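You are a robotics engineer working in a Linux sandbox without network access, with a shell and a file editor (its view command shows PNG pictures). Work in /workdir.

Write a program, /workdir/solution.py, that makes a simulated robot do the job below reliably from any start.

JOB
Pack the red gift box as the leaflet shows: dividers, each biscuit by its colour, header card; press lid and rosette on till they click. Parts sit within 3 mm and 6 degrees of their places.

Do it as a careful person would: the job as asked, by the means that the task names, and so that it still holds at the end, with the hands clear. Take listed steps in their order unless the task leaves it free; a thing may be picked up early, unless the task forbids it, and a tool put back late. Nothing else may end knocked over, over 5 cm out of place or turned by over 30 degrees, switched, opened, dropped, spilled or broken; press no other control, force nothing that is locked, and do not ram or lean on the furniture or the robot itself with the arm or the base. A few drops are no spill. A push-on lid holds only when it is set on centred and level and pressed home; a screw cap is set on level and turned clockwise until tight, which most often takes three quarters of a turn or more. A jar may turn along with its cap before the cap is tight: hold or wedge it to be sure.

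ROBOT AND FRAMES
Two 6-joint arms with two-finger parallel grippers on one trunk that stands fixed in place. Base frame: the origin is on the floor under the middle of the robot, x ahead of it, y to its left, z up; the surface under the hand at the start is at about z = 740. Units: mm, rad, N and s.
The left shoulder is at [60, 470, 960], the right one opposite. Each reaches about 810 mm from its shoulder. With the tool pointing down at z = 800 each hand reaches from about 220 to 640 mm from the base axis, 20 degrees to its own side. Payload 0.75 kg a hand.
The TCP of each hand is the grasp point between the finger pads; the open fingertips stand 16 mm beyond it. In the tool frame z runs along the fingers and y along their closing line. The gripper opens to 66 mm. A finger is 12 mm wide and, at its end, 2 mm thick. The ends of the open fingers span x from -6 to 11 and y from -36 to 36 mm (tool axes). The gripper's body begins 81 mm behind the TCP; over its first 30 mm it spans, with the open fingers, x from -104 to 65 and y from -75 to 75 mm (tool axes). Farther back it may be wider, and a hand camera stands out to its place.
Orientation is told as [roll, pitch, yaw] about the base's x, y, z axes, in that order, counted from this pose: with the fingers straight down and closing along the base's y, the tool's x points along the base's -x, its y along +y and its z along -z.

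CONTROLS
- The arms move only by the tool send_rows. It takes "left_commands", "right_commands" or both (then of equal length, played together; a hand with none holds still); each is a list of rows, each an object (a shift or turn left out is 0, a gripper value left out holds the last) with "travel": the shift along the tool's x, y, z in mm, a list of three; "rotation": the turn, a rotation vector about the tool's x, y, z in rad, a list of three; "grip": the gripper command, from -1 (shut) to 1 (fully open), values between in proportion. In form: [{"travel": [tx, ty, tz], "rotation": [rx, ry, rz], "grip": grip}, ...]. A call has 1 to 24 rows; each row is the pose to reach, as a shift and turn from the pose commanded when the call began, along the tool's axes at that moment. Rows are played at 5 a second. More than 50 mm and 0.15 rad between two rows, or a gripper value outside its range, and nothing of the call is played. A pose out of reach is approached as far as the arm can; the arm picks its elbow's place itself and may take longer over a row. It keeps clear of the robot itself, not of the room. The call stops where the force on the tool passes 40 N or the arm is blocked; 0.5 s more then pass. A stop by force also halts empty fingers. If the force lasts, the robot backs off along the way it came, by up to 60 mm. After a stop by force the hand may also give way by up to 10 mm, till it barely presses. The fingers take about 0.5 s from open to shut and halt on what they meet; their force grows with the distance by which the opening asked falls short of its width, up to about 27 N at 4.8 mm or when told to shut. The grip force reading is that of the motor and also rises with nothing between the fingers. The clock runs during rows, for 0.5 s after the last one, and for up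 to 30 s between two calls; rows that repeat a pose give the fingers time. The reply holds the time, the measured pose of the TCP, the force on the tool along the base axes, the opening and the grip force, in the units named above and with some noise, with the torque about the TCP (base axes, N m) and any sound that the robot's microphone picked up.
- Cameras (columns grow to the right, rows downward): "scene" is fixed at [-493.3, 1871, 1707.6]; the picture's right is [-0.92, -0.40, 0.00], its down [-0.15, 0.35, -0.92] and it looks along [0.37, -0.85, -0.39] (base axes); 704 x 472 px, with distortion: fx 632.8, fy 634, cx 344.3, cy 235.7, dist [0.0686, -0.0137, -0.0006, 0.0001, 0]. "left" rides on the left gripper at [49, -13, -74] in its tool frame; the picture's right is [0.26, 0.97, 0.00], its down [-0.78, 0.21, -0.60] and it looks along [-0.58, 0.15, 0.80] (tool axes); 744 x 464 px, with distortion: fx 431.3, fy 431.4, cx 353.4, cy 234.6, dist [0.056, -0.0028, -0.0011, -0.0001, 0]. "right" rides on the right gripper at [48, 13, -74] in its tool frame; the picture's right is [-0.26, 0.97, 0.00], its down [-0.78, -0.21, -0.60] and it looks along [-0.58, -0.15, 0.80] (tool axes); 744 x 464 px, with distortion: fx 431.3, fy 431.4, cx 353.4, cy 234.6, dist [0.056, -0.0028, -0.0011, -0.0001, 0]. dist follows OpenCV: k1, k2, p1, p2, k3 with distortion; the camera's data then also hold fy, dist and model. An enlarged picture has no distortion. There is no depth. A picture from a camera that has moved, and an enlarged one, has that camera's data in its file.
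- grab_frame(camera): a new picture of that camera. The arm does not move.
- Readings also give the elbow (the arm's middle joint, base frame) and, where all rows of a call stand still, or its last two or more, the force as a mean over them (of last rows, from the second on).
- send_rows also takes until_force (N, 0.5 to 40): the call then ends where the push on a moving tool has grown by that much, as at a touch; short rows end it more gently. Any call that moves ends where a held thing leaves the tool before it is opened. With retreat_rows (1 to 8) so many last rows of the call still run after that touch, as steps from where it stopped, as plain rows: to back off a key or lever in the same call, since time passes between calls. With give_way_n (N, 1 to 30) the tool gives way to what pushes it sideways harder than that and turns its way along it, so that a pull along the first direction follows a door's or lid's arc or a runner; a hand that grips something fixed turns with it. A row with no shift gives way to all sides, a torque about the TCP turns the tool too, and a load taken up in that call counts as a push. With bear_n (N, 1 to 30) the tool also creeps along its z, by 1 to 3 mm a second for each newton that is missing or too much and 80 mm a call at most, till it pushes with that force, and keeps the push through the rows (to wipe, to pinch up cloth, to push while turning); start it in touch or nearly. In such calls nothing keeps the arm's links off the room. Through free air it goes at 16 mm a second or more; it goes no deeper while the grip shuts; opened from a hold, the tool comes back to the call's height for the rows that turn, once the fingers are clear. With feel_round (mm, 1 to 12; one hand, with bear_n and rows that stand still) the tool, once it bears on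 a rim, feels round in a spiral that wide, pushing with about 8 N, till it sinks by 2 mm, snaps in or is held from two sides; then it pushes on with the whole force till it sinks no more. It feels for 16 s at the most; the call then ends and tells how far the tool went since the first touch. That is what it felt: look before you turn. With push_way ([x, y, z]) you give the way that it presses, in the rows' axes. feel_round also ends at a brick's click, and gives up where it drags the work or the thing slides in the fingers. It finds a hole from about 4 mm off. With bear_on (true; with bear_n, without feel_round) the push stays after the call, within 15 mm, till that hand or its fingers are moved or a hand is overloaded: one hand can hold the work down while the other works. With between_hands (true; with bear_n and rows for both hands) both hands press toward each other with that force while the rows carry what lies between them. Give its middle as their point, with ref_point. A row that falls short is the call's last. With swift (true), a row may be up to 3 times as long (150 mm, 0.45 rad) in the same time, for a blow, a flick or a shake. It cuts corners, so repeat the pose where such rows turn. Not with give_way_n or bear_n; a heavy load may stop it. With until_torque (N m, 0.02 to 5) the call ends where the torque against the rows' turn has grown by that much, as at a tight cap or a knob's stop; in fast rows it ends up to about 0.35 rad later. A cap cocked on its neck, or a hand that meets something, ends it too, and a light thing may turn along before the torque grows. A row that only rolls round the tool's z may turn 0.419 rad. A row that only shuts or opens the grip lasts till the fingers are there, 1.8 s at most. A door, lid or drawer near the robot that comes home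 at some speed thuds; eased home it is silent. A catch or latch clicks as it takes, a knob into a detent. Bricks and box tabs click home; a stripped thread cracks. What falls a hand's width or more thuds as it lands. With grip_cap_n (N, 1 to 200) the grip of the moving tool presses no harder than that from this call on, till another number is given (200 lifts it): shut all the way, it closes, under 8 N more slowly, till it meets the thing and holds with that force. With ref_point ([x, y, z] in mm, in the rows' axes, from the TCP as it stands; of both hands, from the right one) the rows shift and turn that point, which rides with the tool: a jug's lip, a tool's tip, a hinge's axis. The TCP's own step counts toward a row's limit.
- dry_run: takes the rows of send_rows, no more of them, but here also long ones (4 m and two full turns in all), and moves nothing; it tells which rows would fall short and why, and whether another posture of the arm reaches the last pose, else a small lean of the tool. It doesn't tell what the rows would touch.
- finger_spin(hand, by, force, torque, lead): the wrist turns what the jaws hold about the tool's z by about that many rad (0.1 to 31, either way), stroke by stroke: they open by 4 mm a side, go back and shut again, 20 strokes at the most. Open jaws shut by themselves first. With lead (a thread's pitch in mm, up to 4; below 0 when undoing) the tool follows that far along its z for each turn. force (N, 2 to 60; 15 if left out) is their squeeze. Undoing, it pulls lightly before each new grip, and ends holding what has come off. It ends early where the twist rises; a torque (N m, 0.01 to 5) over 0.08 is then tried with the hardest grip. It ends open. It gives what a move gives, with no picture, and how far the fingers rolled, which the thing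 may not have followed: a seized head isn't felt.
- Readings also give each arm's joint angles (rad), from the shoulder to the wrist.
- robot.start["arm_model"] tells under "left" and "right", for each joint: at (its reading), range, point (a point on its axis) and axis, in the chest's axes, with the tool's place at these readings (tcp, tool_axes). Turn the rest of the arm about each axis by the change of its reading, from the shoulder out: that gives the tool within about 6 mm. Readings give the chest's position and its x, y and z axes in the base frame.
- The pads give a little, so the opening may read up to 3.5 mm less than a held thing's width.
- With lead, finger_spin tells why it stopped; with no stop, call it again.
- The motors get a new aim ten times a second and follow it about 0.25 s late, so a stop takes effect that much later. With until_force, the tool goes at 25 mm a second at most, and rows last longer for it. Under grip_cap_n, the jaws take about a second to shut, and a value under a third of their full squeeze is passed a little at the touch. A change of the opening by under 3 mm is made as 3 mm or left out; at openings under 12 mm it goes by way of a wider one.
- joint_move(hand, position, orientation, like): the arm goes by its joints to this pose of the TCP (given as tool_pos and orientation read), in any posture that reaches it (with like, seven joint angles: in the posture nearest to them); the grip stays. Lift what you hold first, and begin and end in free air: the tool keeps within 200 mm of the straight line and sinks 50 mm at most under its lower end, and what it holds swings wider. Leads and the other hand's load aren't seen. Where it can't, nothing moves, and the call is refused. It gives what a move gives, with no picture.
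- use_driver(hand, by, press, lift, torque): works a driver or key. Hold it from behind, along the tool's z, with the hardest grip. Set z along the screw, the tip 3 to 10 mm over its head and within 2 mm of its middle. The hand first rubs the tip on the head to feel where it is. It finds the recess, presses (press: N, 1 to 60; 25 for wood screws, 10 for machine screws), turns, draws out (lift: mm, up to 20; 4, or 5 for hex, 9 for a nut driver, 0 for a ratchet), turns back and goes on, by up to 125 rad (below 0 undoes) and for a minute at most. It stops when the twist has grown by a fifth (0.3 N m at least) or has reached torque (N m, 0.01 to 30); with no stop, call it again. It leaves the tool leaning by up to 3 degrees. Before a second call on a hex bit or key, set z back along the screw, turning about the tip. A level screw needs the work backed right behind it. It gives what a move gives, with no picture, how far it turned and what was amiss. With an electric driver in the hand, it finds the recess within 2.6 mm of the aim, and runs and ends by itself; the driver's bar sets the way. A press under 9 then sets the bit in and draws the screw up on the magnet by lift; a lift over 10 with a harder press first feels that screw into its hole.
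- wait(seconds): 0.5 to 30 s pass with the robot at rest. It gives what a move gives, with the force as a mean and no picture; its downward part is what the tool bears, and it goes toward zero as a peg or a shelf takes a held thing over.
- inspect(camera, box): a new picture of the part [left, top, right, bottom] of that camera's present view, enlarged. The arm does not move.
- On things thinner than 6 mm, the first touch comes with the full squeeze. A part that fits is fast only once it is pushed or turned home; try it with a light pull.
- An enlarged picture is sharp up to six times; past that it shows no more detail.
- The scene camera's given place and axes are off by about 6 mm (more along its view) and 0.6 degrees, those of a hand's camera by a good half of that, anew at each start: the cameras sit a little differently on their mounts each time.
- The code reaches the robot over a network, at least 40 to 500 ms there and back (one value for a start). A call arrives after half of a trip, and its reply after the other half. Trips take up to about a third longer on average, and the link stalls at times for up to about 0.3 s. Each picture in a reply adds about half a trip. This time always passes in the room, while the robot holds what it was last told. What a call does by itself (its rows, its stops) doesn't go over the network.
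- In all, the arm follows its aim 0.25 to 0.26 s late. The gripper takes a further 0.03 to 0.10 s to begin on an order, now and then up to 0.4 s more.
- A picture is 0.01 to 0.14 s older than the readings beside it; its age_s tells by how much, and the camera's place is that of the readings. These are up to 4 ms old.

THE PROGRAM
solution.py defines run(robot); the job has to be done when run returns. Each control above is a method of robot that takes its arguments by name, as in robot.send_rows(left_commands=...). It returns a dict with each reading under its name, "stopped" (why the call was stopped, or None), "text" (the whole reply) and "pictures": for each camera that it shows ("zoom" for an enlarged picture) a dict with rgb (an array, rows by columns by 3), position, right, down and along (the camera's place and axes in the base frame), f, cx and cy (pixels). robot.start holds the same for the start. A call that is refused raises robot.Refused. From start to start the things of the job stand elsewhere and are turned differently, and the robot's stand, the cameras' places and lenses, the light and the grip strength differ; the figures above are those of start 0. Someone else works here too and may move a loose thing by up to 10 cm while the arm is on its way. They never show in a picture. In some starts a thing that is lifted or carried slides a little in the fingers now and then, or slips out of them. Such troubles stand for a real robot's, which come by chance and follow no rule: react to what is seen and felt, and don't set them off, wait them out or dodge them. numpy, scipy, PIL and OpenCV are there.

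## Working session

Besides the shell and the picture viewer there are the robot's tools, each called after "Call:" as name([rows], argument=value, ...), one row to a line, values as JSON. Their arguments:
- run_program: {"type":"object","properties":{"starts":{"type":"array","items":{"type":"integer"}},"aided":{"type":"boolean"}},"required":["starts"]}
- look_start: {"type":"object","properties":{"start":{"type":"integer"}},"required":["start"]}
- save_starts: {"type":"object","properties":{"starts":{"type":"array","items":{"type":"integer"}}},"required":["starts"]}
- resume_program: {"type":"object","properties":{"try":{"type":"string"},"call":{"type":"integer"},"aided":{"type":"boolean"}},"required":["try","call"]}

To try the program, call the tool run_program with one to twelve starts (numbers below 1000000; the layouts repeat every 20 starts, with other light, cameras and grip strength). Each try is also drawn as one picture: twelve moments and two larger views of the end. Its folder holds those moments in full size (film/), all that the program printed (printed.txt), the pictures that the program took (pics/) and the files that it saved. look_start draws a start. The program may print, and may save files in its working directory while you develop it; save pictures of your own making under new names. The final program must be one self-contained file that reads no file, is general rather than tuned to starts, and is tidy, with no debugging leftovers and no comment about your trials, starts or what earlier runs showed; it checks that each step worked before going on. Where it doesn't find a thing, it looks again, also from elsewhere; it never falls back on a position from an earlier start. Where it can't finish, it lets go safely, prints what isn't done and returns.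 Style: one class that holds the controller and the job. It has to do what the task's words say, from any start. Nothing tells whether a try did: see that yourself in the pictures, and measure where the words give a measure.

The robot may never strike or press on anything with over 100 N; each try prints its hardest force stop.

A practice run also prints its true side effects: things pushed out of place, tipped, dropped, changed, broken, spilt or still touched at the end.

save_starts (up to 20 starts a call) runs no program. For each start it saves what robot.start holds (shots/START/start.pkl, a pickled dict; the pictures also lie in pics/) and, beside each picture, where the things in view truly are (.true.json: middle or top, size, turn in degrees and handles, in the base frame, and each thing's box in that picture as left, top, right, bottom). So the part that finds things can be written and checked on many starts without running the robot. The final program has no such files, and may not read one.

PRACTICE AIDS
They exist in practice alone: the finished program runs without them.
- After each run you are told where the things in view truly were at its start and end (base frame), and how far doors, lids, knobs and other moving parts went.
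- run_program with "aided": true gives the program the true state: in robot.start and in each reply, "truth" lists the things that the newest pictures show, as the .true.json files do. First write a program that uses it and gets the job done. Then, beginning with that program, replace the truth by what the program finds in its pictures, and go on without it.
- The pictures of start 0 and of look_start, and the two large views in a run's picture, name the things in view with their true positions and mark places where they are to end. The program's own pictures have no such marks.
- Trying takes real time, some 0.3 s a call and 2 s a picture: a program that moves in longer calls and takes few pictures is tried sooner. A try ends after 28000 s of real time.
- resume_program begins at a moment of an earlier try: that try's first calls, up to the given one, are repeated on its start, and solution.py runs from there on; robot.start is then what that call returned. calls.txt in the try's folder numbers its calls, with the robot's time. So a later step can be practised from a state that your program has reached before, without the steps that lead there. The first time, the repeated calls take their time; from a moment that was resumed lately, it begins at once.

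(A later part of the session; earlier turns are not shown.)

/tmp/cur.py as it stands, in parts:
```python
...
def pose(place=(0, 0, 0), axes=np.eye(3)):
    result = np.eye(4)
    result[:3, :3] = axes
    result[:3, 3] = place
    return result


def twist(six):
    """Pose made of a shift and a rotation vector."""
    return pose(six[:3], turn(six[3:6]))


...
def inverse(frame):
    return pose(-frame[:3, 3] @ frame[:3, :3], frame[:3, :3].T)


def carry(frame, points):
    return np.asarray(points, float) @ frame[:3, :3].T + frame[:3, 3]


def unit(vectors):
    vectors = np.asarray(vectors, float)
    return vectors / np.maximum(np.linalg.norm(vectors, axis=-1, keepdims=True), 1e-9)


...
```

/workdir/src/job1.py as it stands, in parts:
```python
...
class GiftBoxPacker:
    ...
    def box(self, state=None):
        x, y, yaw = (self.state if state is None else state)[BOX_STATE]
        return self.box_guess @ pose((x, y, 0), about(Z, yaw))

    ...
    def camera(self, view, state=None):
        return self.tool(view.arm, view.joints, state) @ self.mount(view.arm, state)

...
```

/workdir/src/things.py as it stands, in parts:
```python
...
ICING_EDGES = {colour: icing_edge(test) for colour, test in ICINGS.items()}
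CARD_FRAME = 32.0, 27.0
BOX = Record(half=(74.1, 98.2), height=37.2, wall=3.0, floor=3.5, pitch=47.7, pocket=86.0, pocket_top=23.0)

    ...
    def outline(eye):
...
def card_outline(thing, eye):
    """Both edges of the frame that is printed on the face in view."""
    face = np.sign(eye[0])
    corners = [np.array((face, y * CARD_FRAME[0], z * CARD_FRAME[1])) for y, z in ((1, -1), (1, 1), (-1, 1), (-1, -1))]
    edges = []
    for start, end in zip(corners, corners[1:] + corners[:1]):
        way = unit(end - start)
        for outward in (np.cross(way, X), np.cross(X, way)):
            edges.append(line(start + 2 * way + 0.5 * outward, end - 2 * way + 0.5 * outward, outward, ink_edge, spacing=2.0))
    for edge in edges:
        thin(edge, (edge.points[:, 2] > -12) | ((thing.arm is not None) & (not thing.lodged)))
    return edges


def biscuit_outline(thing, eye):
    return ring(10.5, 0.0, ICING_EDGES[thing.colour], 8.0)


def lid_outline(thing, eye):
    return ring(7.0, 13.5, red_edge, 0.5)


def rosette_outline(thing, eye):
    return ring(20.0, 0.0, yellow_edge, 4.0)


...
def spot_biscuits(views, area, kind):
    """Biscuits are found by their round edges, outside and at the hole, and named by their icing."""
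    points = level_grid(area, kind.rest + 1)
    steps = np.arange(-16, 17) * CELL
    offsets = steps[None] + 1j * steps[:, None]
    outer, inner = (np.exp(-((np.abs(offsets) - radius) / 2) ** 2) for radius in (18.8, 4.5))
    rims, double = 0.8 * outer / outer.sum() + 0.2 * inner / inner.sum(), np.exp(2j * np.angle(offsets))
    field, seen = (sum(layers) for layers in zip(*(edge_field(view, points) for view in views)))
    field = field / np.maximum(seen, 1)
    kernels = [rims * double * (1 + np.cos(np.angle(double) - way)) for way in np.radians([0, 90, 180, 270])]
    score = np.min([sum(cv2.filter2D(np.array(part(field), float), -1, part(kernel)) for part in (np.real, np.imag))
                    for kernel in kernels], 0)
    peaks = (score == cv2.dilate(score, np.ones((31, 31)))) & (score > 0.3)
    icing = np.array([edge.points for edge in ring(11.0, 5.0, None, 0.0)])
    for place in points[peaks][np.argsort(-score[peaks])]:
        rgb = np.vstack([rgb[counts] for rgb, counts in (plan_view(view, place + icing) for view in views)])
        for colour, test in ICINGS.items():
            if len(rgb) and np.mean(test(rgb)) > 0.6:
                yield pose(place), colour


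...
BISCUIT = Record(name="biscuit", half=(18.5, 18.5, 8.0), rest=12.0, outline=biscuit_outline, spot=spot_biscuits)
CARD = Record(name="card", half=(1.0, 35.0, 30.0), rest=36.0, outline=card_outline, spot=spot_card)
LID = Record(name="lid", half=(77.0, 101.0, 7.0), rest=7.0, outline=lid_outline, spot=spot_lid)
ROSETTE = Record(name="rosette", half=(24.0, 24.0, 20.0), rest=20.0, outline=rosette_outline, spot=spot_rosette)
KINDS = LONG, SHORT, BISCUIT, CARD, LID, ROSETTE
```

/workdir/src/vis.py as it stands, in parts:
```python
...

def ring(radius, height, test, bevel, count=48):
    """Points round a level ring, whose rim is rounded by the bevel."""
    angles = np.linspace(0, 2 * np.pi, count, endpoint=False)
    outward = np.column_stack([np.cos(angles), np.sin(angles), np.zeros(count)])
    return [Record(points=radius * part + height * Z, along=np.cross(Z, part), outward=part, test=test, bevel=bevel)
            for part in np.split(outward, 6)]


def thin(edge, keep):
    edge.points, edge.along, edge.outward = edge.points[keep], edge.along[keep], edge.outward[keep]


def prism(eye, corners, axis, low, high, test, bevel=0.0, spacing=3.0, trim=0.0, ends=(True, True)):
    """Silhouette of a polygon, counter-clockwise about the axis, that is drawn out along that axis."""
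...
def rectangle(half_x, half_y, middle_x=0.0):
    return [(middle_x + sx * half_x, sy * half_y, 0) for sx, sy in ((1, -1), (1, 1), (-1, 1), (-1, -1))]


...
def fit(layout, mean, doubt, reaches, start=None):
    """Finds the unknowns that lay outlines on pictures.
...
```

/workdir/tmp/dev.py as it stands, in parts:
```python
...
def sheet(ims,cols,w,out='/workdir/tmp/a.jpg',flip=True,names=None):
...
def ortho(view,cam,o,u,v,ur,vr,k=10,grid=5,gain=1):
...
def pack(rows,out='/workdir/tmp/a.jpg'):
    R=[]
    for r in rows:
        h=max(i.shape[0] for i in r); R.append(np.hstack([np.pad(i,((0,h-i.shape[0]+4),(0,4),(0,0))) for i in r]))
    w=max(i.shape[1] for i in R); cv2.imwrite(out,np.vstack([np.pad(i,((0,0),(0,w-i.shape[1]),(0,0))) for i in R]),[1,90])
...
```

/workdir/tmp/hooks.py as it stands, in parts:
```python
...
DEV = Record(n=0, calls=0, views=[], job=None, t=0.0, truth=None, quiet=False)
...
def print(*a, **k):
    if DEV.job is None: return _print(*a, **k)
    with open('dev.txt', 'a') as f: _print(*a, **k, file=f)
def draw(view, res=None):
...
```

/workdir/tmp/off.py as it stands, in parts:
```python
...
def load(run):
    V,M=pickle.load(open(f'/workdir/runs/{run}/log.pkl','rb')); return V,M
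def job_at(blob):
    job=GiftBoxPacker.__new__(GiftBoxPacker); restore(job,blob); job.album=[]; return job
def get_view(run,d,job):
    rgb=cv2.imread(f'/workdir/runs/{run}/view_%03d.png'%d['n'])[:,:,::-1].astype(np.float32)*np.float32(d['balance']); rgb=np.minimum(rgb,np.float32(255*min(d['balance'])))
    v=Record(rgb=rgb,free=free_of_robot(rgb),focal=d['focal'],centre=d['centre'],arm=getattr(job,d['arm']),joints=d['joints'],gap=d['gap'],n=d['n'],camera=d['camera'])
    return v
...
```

View /workdir/tmp/a.jpg

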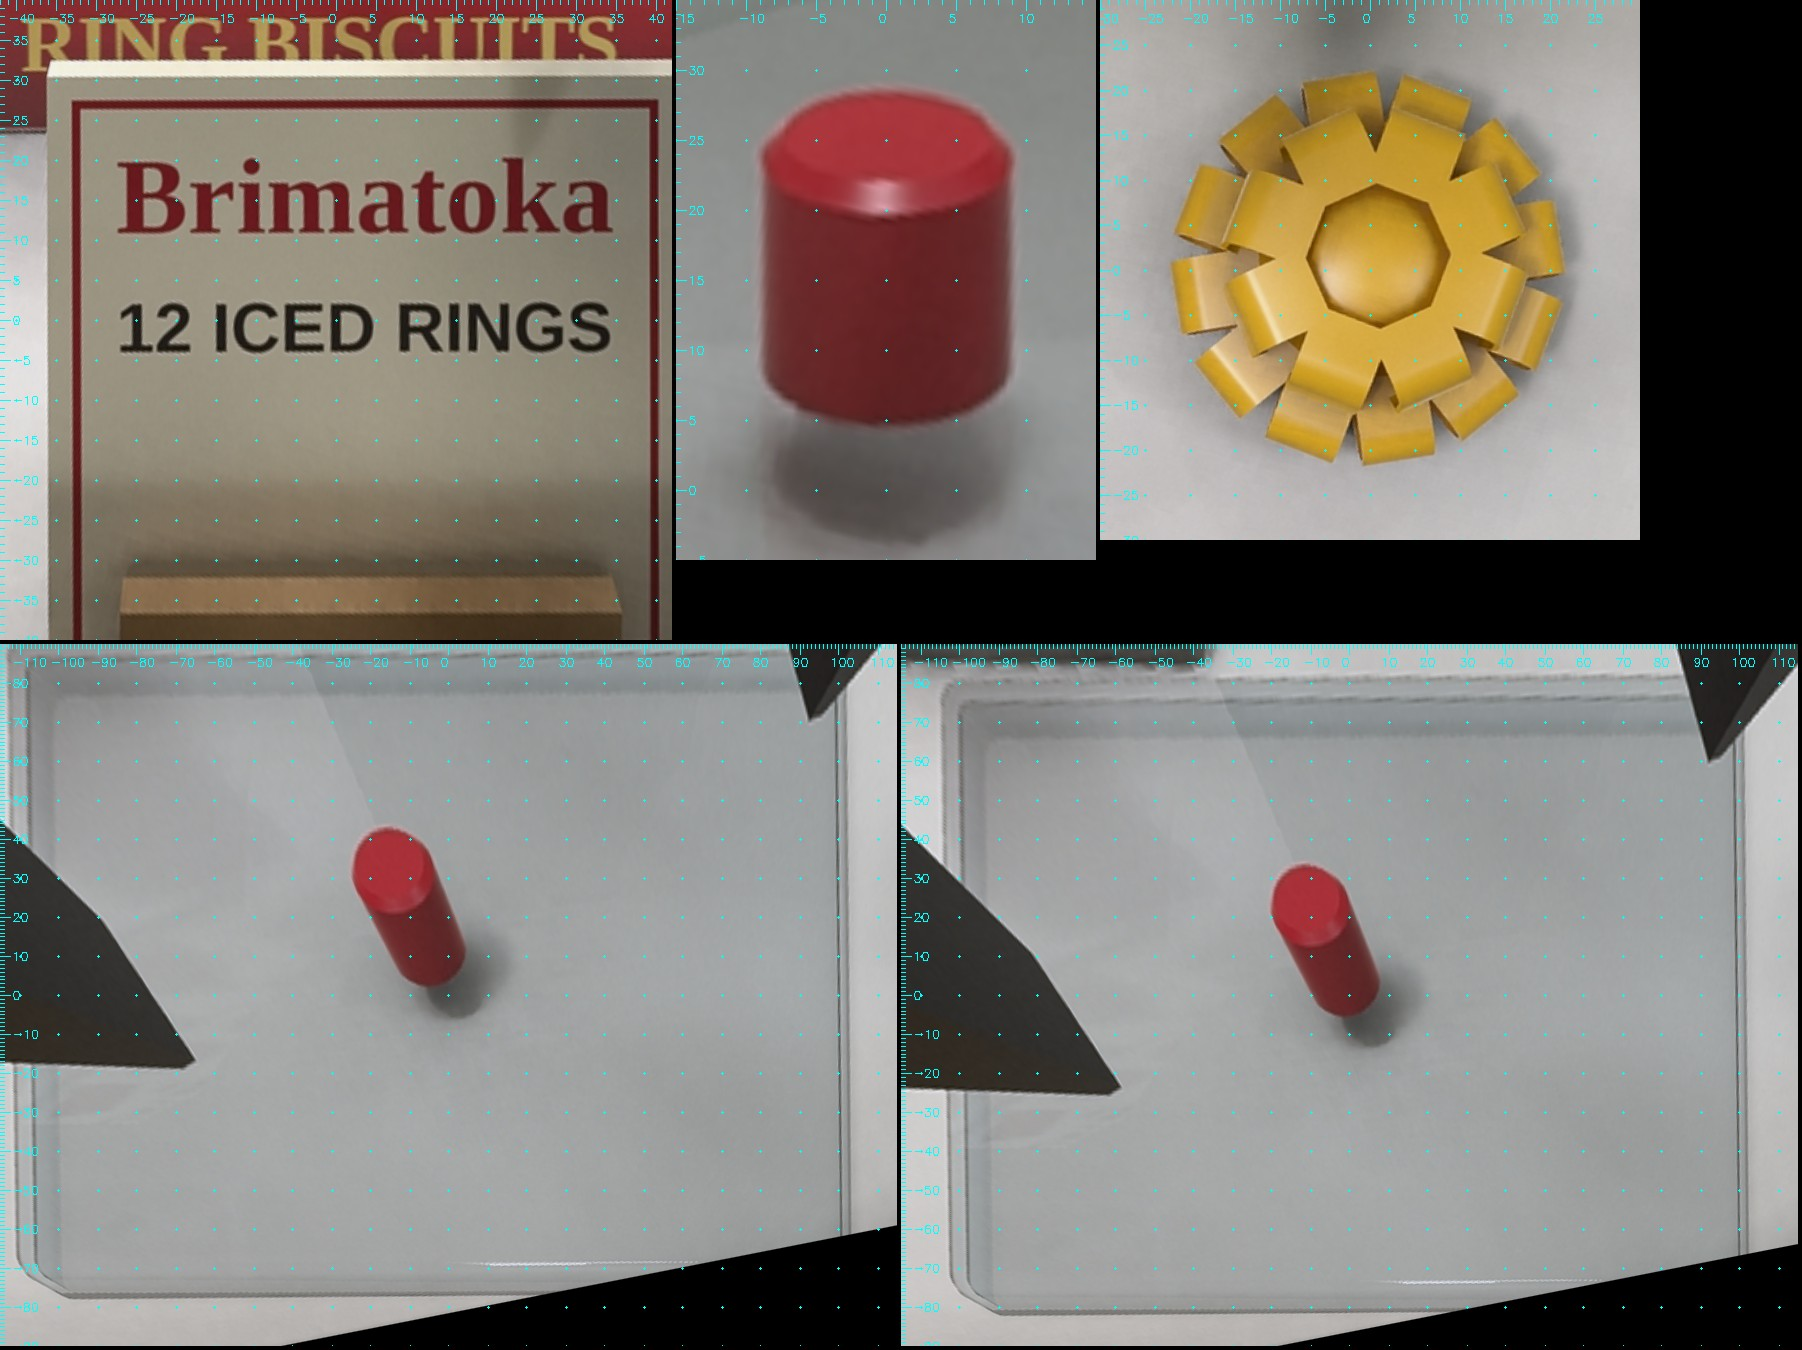

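```bash
cd /workdir; cat > tmp/t.py <<'E'
exec(open('tmp/off.py').read())
run='012_start3'; V,M=load(run); job=job_at(V[1]['state']); W=[get_view(run,d,job) for d in V]
B=job.box()
def tri(L):
    A=np.zeros((3,3));b=np.zeros(3)
    for v,p in L:
        d=unit(v.camera[:3,:3]@np.r_[(p-v.centre)/v.focal,1]); P=np.eye(3)-np.outer(d,d); A+=P; b+=P@v.camera[:3,3]
    return np.linalg.solve(A,b)
f=lambda x,y:np.array([743.5-x*1.2,461.5-y*1.2])
C=[]
for n,a,b,c in (('TL',(148,54),(137,118),(225,30)),('TR',(471,83),(463,55),(337,99)),('BR',(474,297),(461,249),(367,308)),('BL',(205,258),(204,315),None)):
    p=carry(inverse(B),tri([(v,f(*q)) for v,q in zip((W[1],W[3],W[5]),(a,b,c)) if q])); print(n,p); C.append(p)
C=np.array(C); mid=C.mean(0)
F=B@pose(mid); o1=ortho(W[3],W[3].camera,F[:3,3],-F[:3,1],F[:3,2],(-46,46),(-46,46),k=8); o2=ortho(W[1],W[1].camera,F[:3,3],-F[:3,1],F[:3,2],(-46,46),(-46,46),k=8)
print(mid)
# rosette from the side view of run 6
r=np.array([287.17,-484.27,740]); v=W[15]; d=unit((r-v.camera[:3,3])*(1,1,0)); print(v.camera[:3,3]-r, W[13].camera[:3,3]-r)
o3=ortho(v,v.camera,r,np.cross(d,Z),Z,(-28,28),(-20,70),k=8)
pack([[o1,o2,o3]])
E
python tmp/t.py
```

```text
TL [-161.     37.7    77.43]
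TR [-161.1   -36.67   76.93]
BR [-162.07  -36.45    9.52]
BL [-162.14   37.07    8.62]
[-161.58    0.41   43.12]
[-101.26   13.29  143.39] [-16.73  15.03 179.01]
```

View /workdir/tmp/a.jpg

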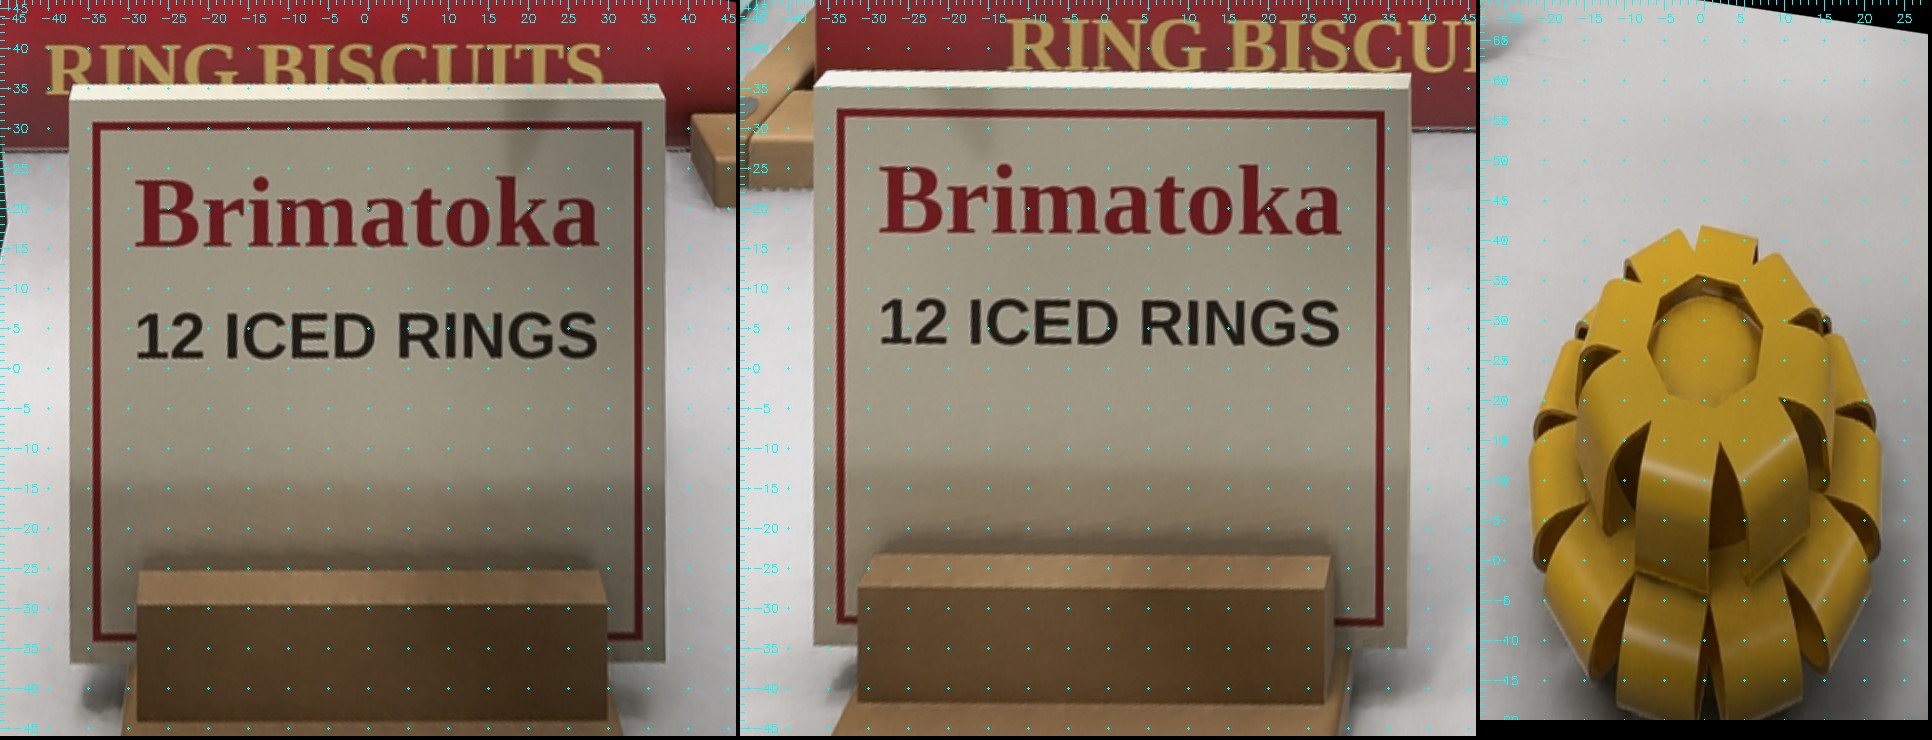

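```bash
cd /workdir; python - <<'E'
s=open('src/vis.py').read()
a=s.index('def ring('); b=s.index('def thin(')
s=s[:a]+'''def circle(count):
    angles = np.linspace(0, 2 * np.pi, count, endpoint=False)
    return np.column_stack([np.cos(angles), np.sin(angles), np.zeros(count)])


def turned(eye, rings, test):
    """Silhouette of a body that is round about z. Each of its rings has a radius, a height and a rounding."""
    edges, rings = [], np.array(rings, float)
    for outward in np.split(circle(72), 8):
        wide, deep = rings[:, :1] - outward @ eye, eye[2] - rings[:, 1:2]
        radius, height, bevel = rings[np.argmax(np.arctan2(wide, deep) + rings[:, 2:] / np.hypot(wide, deep), 0)].T
        edges.append(Record(points=radius[:, None] * outward + np.outer(height, Z), along=np.cross(Z, outward),
                            outward=outward, test=test, bevel=bevel.mean()))
    return edges


'''+s[b:]
open('src/vis.py','w').write(s)
s=open('src/things.py').read()
s=s.replace("    icing = np.array([edge.points for edge in ring(11.0, 5.0, None, 0.0)])\n","    icing = (11 * circle(48) + 5 * Z)[None]\n")
s=s.replace("return ring(10.5, 0.0, ICING_EDGES[thing.colour], 8.0)","return turned(eye, [(10.5, 0.0, 8.0)], ICING_EDGES[thing.colour])")
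s=s.replace("    return ring(7.0, 13.5, red_edge, 0.5)\n","""    rim = prism(eye, rectangle(*thing.kind.half[:2]), Z, -thing.kind.rest, 0.0, clear_edge, spacing=4.0, trim=6.0)
    return rim + turned(eye, [(8.0, 1.0, 1.0), (8.0, KNOB - 1.3, 1.0)], red_edge)
""")
s=s.replace("return ring(20.0, 0.0, yellow_edge, 4.0)","return turned(eye, ROS, yellow_edge)")
s=s.replace("CARD_FRAME = 32.0, 27.0\n","CARD_FRAME = 33.65, 31.7\nKNOB = 16.5\nROS = [(18.3, 0.0, 3.4), (12.0, 7.0, 3.4), (9.0, -10.0, 3.4)]\n")
s=s.replace("half=(1.0, 35.0, 30.0), rest=36.0","half=(1.0, 37.0, 35.0), rest=43.0").replace("half=(77.0, 101.0, 7.0), rest=7.0","half=(77.5, 102.0, 9.0), rest=9.0").replace("half=(24.0, 24.0, 20.0), rest=20.0","half=(22.0, 22.0, 13.0), rest=13.0")
s=s.replace("edge.points[:, 2] > -12","edge.points[:, 2] > -14")
open('src/things.py','w').write(s)
E
cat > tmp/t.py <<'E'
exec(open('tmp/off.py').read())
DEV.quiet=True
run='012_start3'; V,M=load(run); job=job_at(V[1]['state']); W=[get_view(run,d,job) for d in V]
B=job.box()
def multi(views,outline,frame,mean,sd,reaches):
    n=len(mean); 
    def lay(p): return [(v,(lambda eye,p=p:outline(p,eye)),inverse(v.camera@twist(p[n+6*i:n+6*i+6]))@frame(p)) for i,v in enumerate(views)]
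    return fit(lay,np.r_[mean,np.zeros(6*len(views))],np.diag(np.r_[sd,np.tile([.5,.5,.5,.002,.002,.002],len(views))]**2),reaches)
def bias(r):
    out=[]
    for (v,o,pl),m,e in zip(r.items,r.matches,r.errors):
        z=carry(pl,m.points)[:,2]; out.append(' '.join('%.1f'%np.median((e*z/v.focal)[m.group==g]) for g in np.unique(m.group)))
    return ' | '.join(out)
ims=[]
t=Record(kind=CARD,arm=None,lodged=False); vs=[W[1],W[3],W[5]]
r=multi(vs,lambda p,e:card_outline(t,e),lambda p:B@pose((-160,0,43))@twist(p[:6]),np.zeros(6),[4,4,2,.02,.04,.04],(5,3,2,1,.5)); print('card',r.values[:6],r.hits,r.expected,r.strain,bias(r)); ims.append(draw(W[3],r))
t=Record(kind=LID,arm=None,lodged=False); vs=[W[6],W[7],W[9],W[11]]
r=multi(vs,lambda p,e:lid_outline(t,e),lambda p:pose((512,-394,749))@twist(p[:6]),np.zeros(6),[4,4,2,.01,.01,.04],(5,3,2,1.5)); print('lid',r.values[:6],r.hits,r.expected,r.strain,bias(r)); ims+=[draw(v,r) for v in vs[1:]]
t=Record(kind=ROSETTE,arm=None,lodged=False); vs=[W[13],W[15]]
r=multi(vs,lambda p,e:rosette_outline(t,e),lambda p:pose((287,-484,753))@twist(p[:6]),np.zeros(6),[4,4,2,.01,.01,.04],(5,3,2,1.5)); print('ros',r.values[:6],r.hits,r.expected,r.strain,bias(r)); ims+=[draw(v,r) for v in vs]
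sheet(ims,3,620,flip=False)
E
python tmp/t.py
```

```text
card [-1.12  0.29  0.02  0.    0.   -0.  ] [146 146 138] [146 146 146] 10.320290609829271 -0.0 -0.0 -0.0 -0.0 -0.0 -0.0 | -0.0 -0.0 -0.0 -0.0 -0.0 -0.0 | 0.1 0.1 -0.0 -0.0 0.0 0.0
lid [ 0.07  0.21 -1.67  0.   -0.    0.01] [161 164 175 199] [189 189 188 200] 31.534257231261293 0.2 -0.1 0.9 -0.1 0.0 -0.0 -0.0 0.0 0.0 -0.2 -0.0 0.0 | 0.1 -0.2 0.9 -0.1 0.1 0.0 -0.0 0.1 0.1 -0.2 0.0 0.0 | -0.1 -0.0 0.1 -0.0 0.2 -0.1 -0.2 -0.2 -0.1 -0.1 -0.0 | -0.2 0.0 0.1 -0.1 -0.3 -0.0 -0.2 -0.2 -0.1 -0.3 0.1 0.2
ros [ 0.83 -0.2   0.45 -0.01  0.    0.  ] [57 48] [72 70] 3.650908343348662 -0.1 -0.1 -0.0 0.0 0.0 -0.1 -0.1 0.1 | 0.4 -0.2 0.2 0.0 -0.3 0.1 -0.1 1.3
```

View /workdir/tmp/a.jpg

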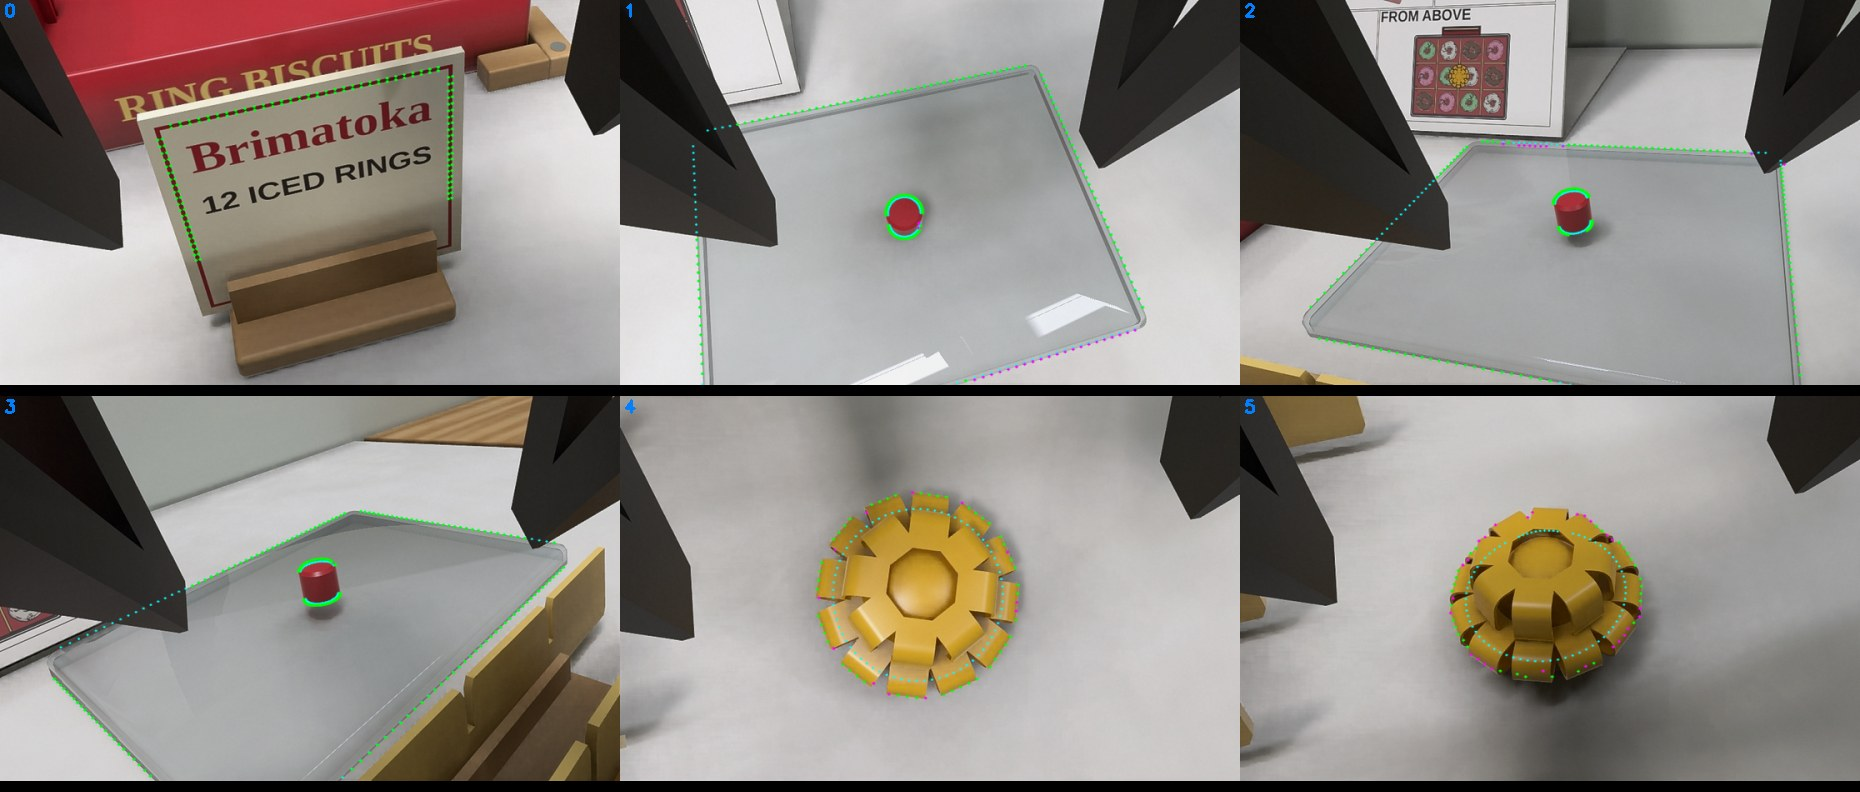

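```bash
cd /workdir; cat > tmp/t2.py <<'E'
exec(open('tmp/t.py').read().split("ims=[]")[0])
t=Record(kind=LID,arm=None,lodged=False); vs=[W[6],W[7],W[8],W[9],W[10],W[11]]
def cost(q):
    global KNOB
    LID.half=(q[0],q[1],9); LID.rest=q[2]; KNOB=q[3]
    r=multi(vs,lambda p,e:lid_outline(t,e),lambda p:pose((512,-394,740+q[2]))@twist(p[:6]),np.zeros(6),[4,4,.7,.003,.003,.04],(3,2,1.5))
    return r.strain+sum(np.sum(np.minimum(e**2,1)) for e in r.errors)/4,r
q=np.array([77.5,102,9,16.5]); c,r=cost(q)
for st in (0.6,0.6,0.3,0.3):
    for i in range(4):
        for s in (1,-1):
            q2=q.copy(); q2[i]+=s*st; c2,r2=cost(q2)
            if c2<c: q,c,r=q2,c2,r2; break
    print(q,c,r.strain,r.values[:6],r.hits)
E
python tmp/t2.py
```

```text
[ 78.1 102.    9.   16.5] 75.0867205300317 47.026738423014486 [ 0.63  0.24 -1.38  0.    0.    0.01] [183 186 174 174 199 200]
[ 78.1 102.    9.   16.5] 75.0867205300317 47.026738423014486 [ 0.63  0.24 -1.38  0.    0.    0.01] [183 186 174 174 199 200]
[ 78.1 101.7   9.   16.5] 69.62002542841606 39.321407134327515 [ 0.33  0.29 -1.04  0.    0.    0.01] [182 185 173 175 198 196]
[ 77.8 101.4   9.   16.5] 63.34203742031731 31.133460603756177 [-0.15  0.34 -0.57  0.    0.    0.01] [181 182 172 173 195 196]
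```

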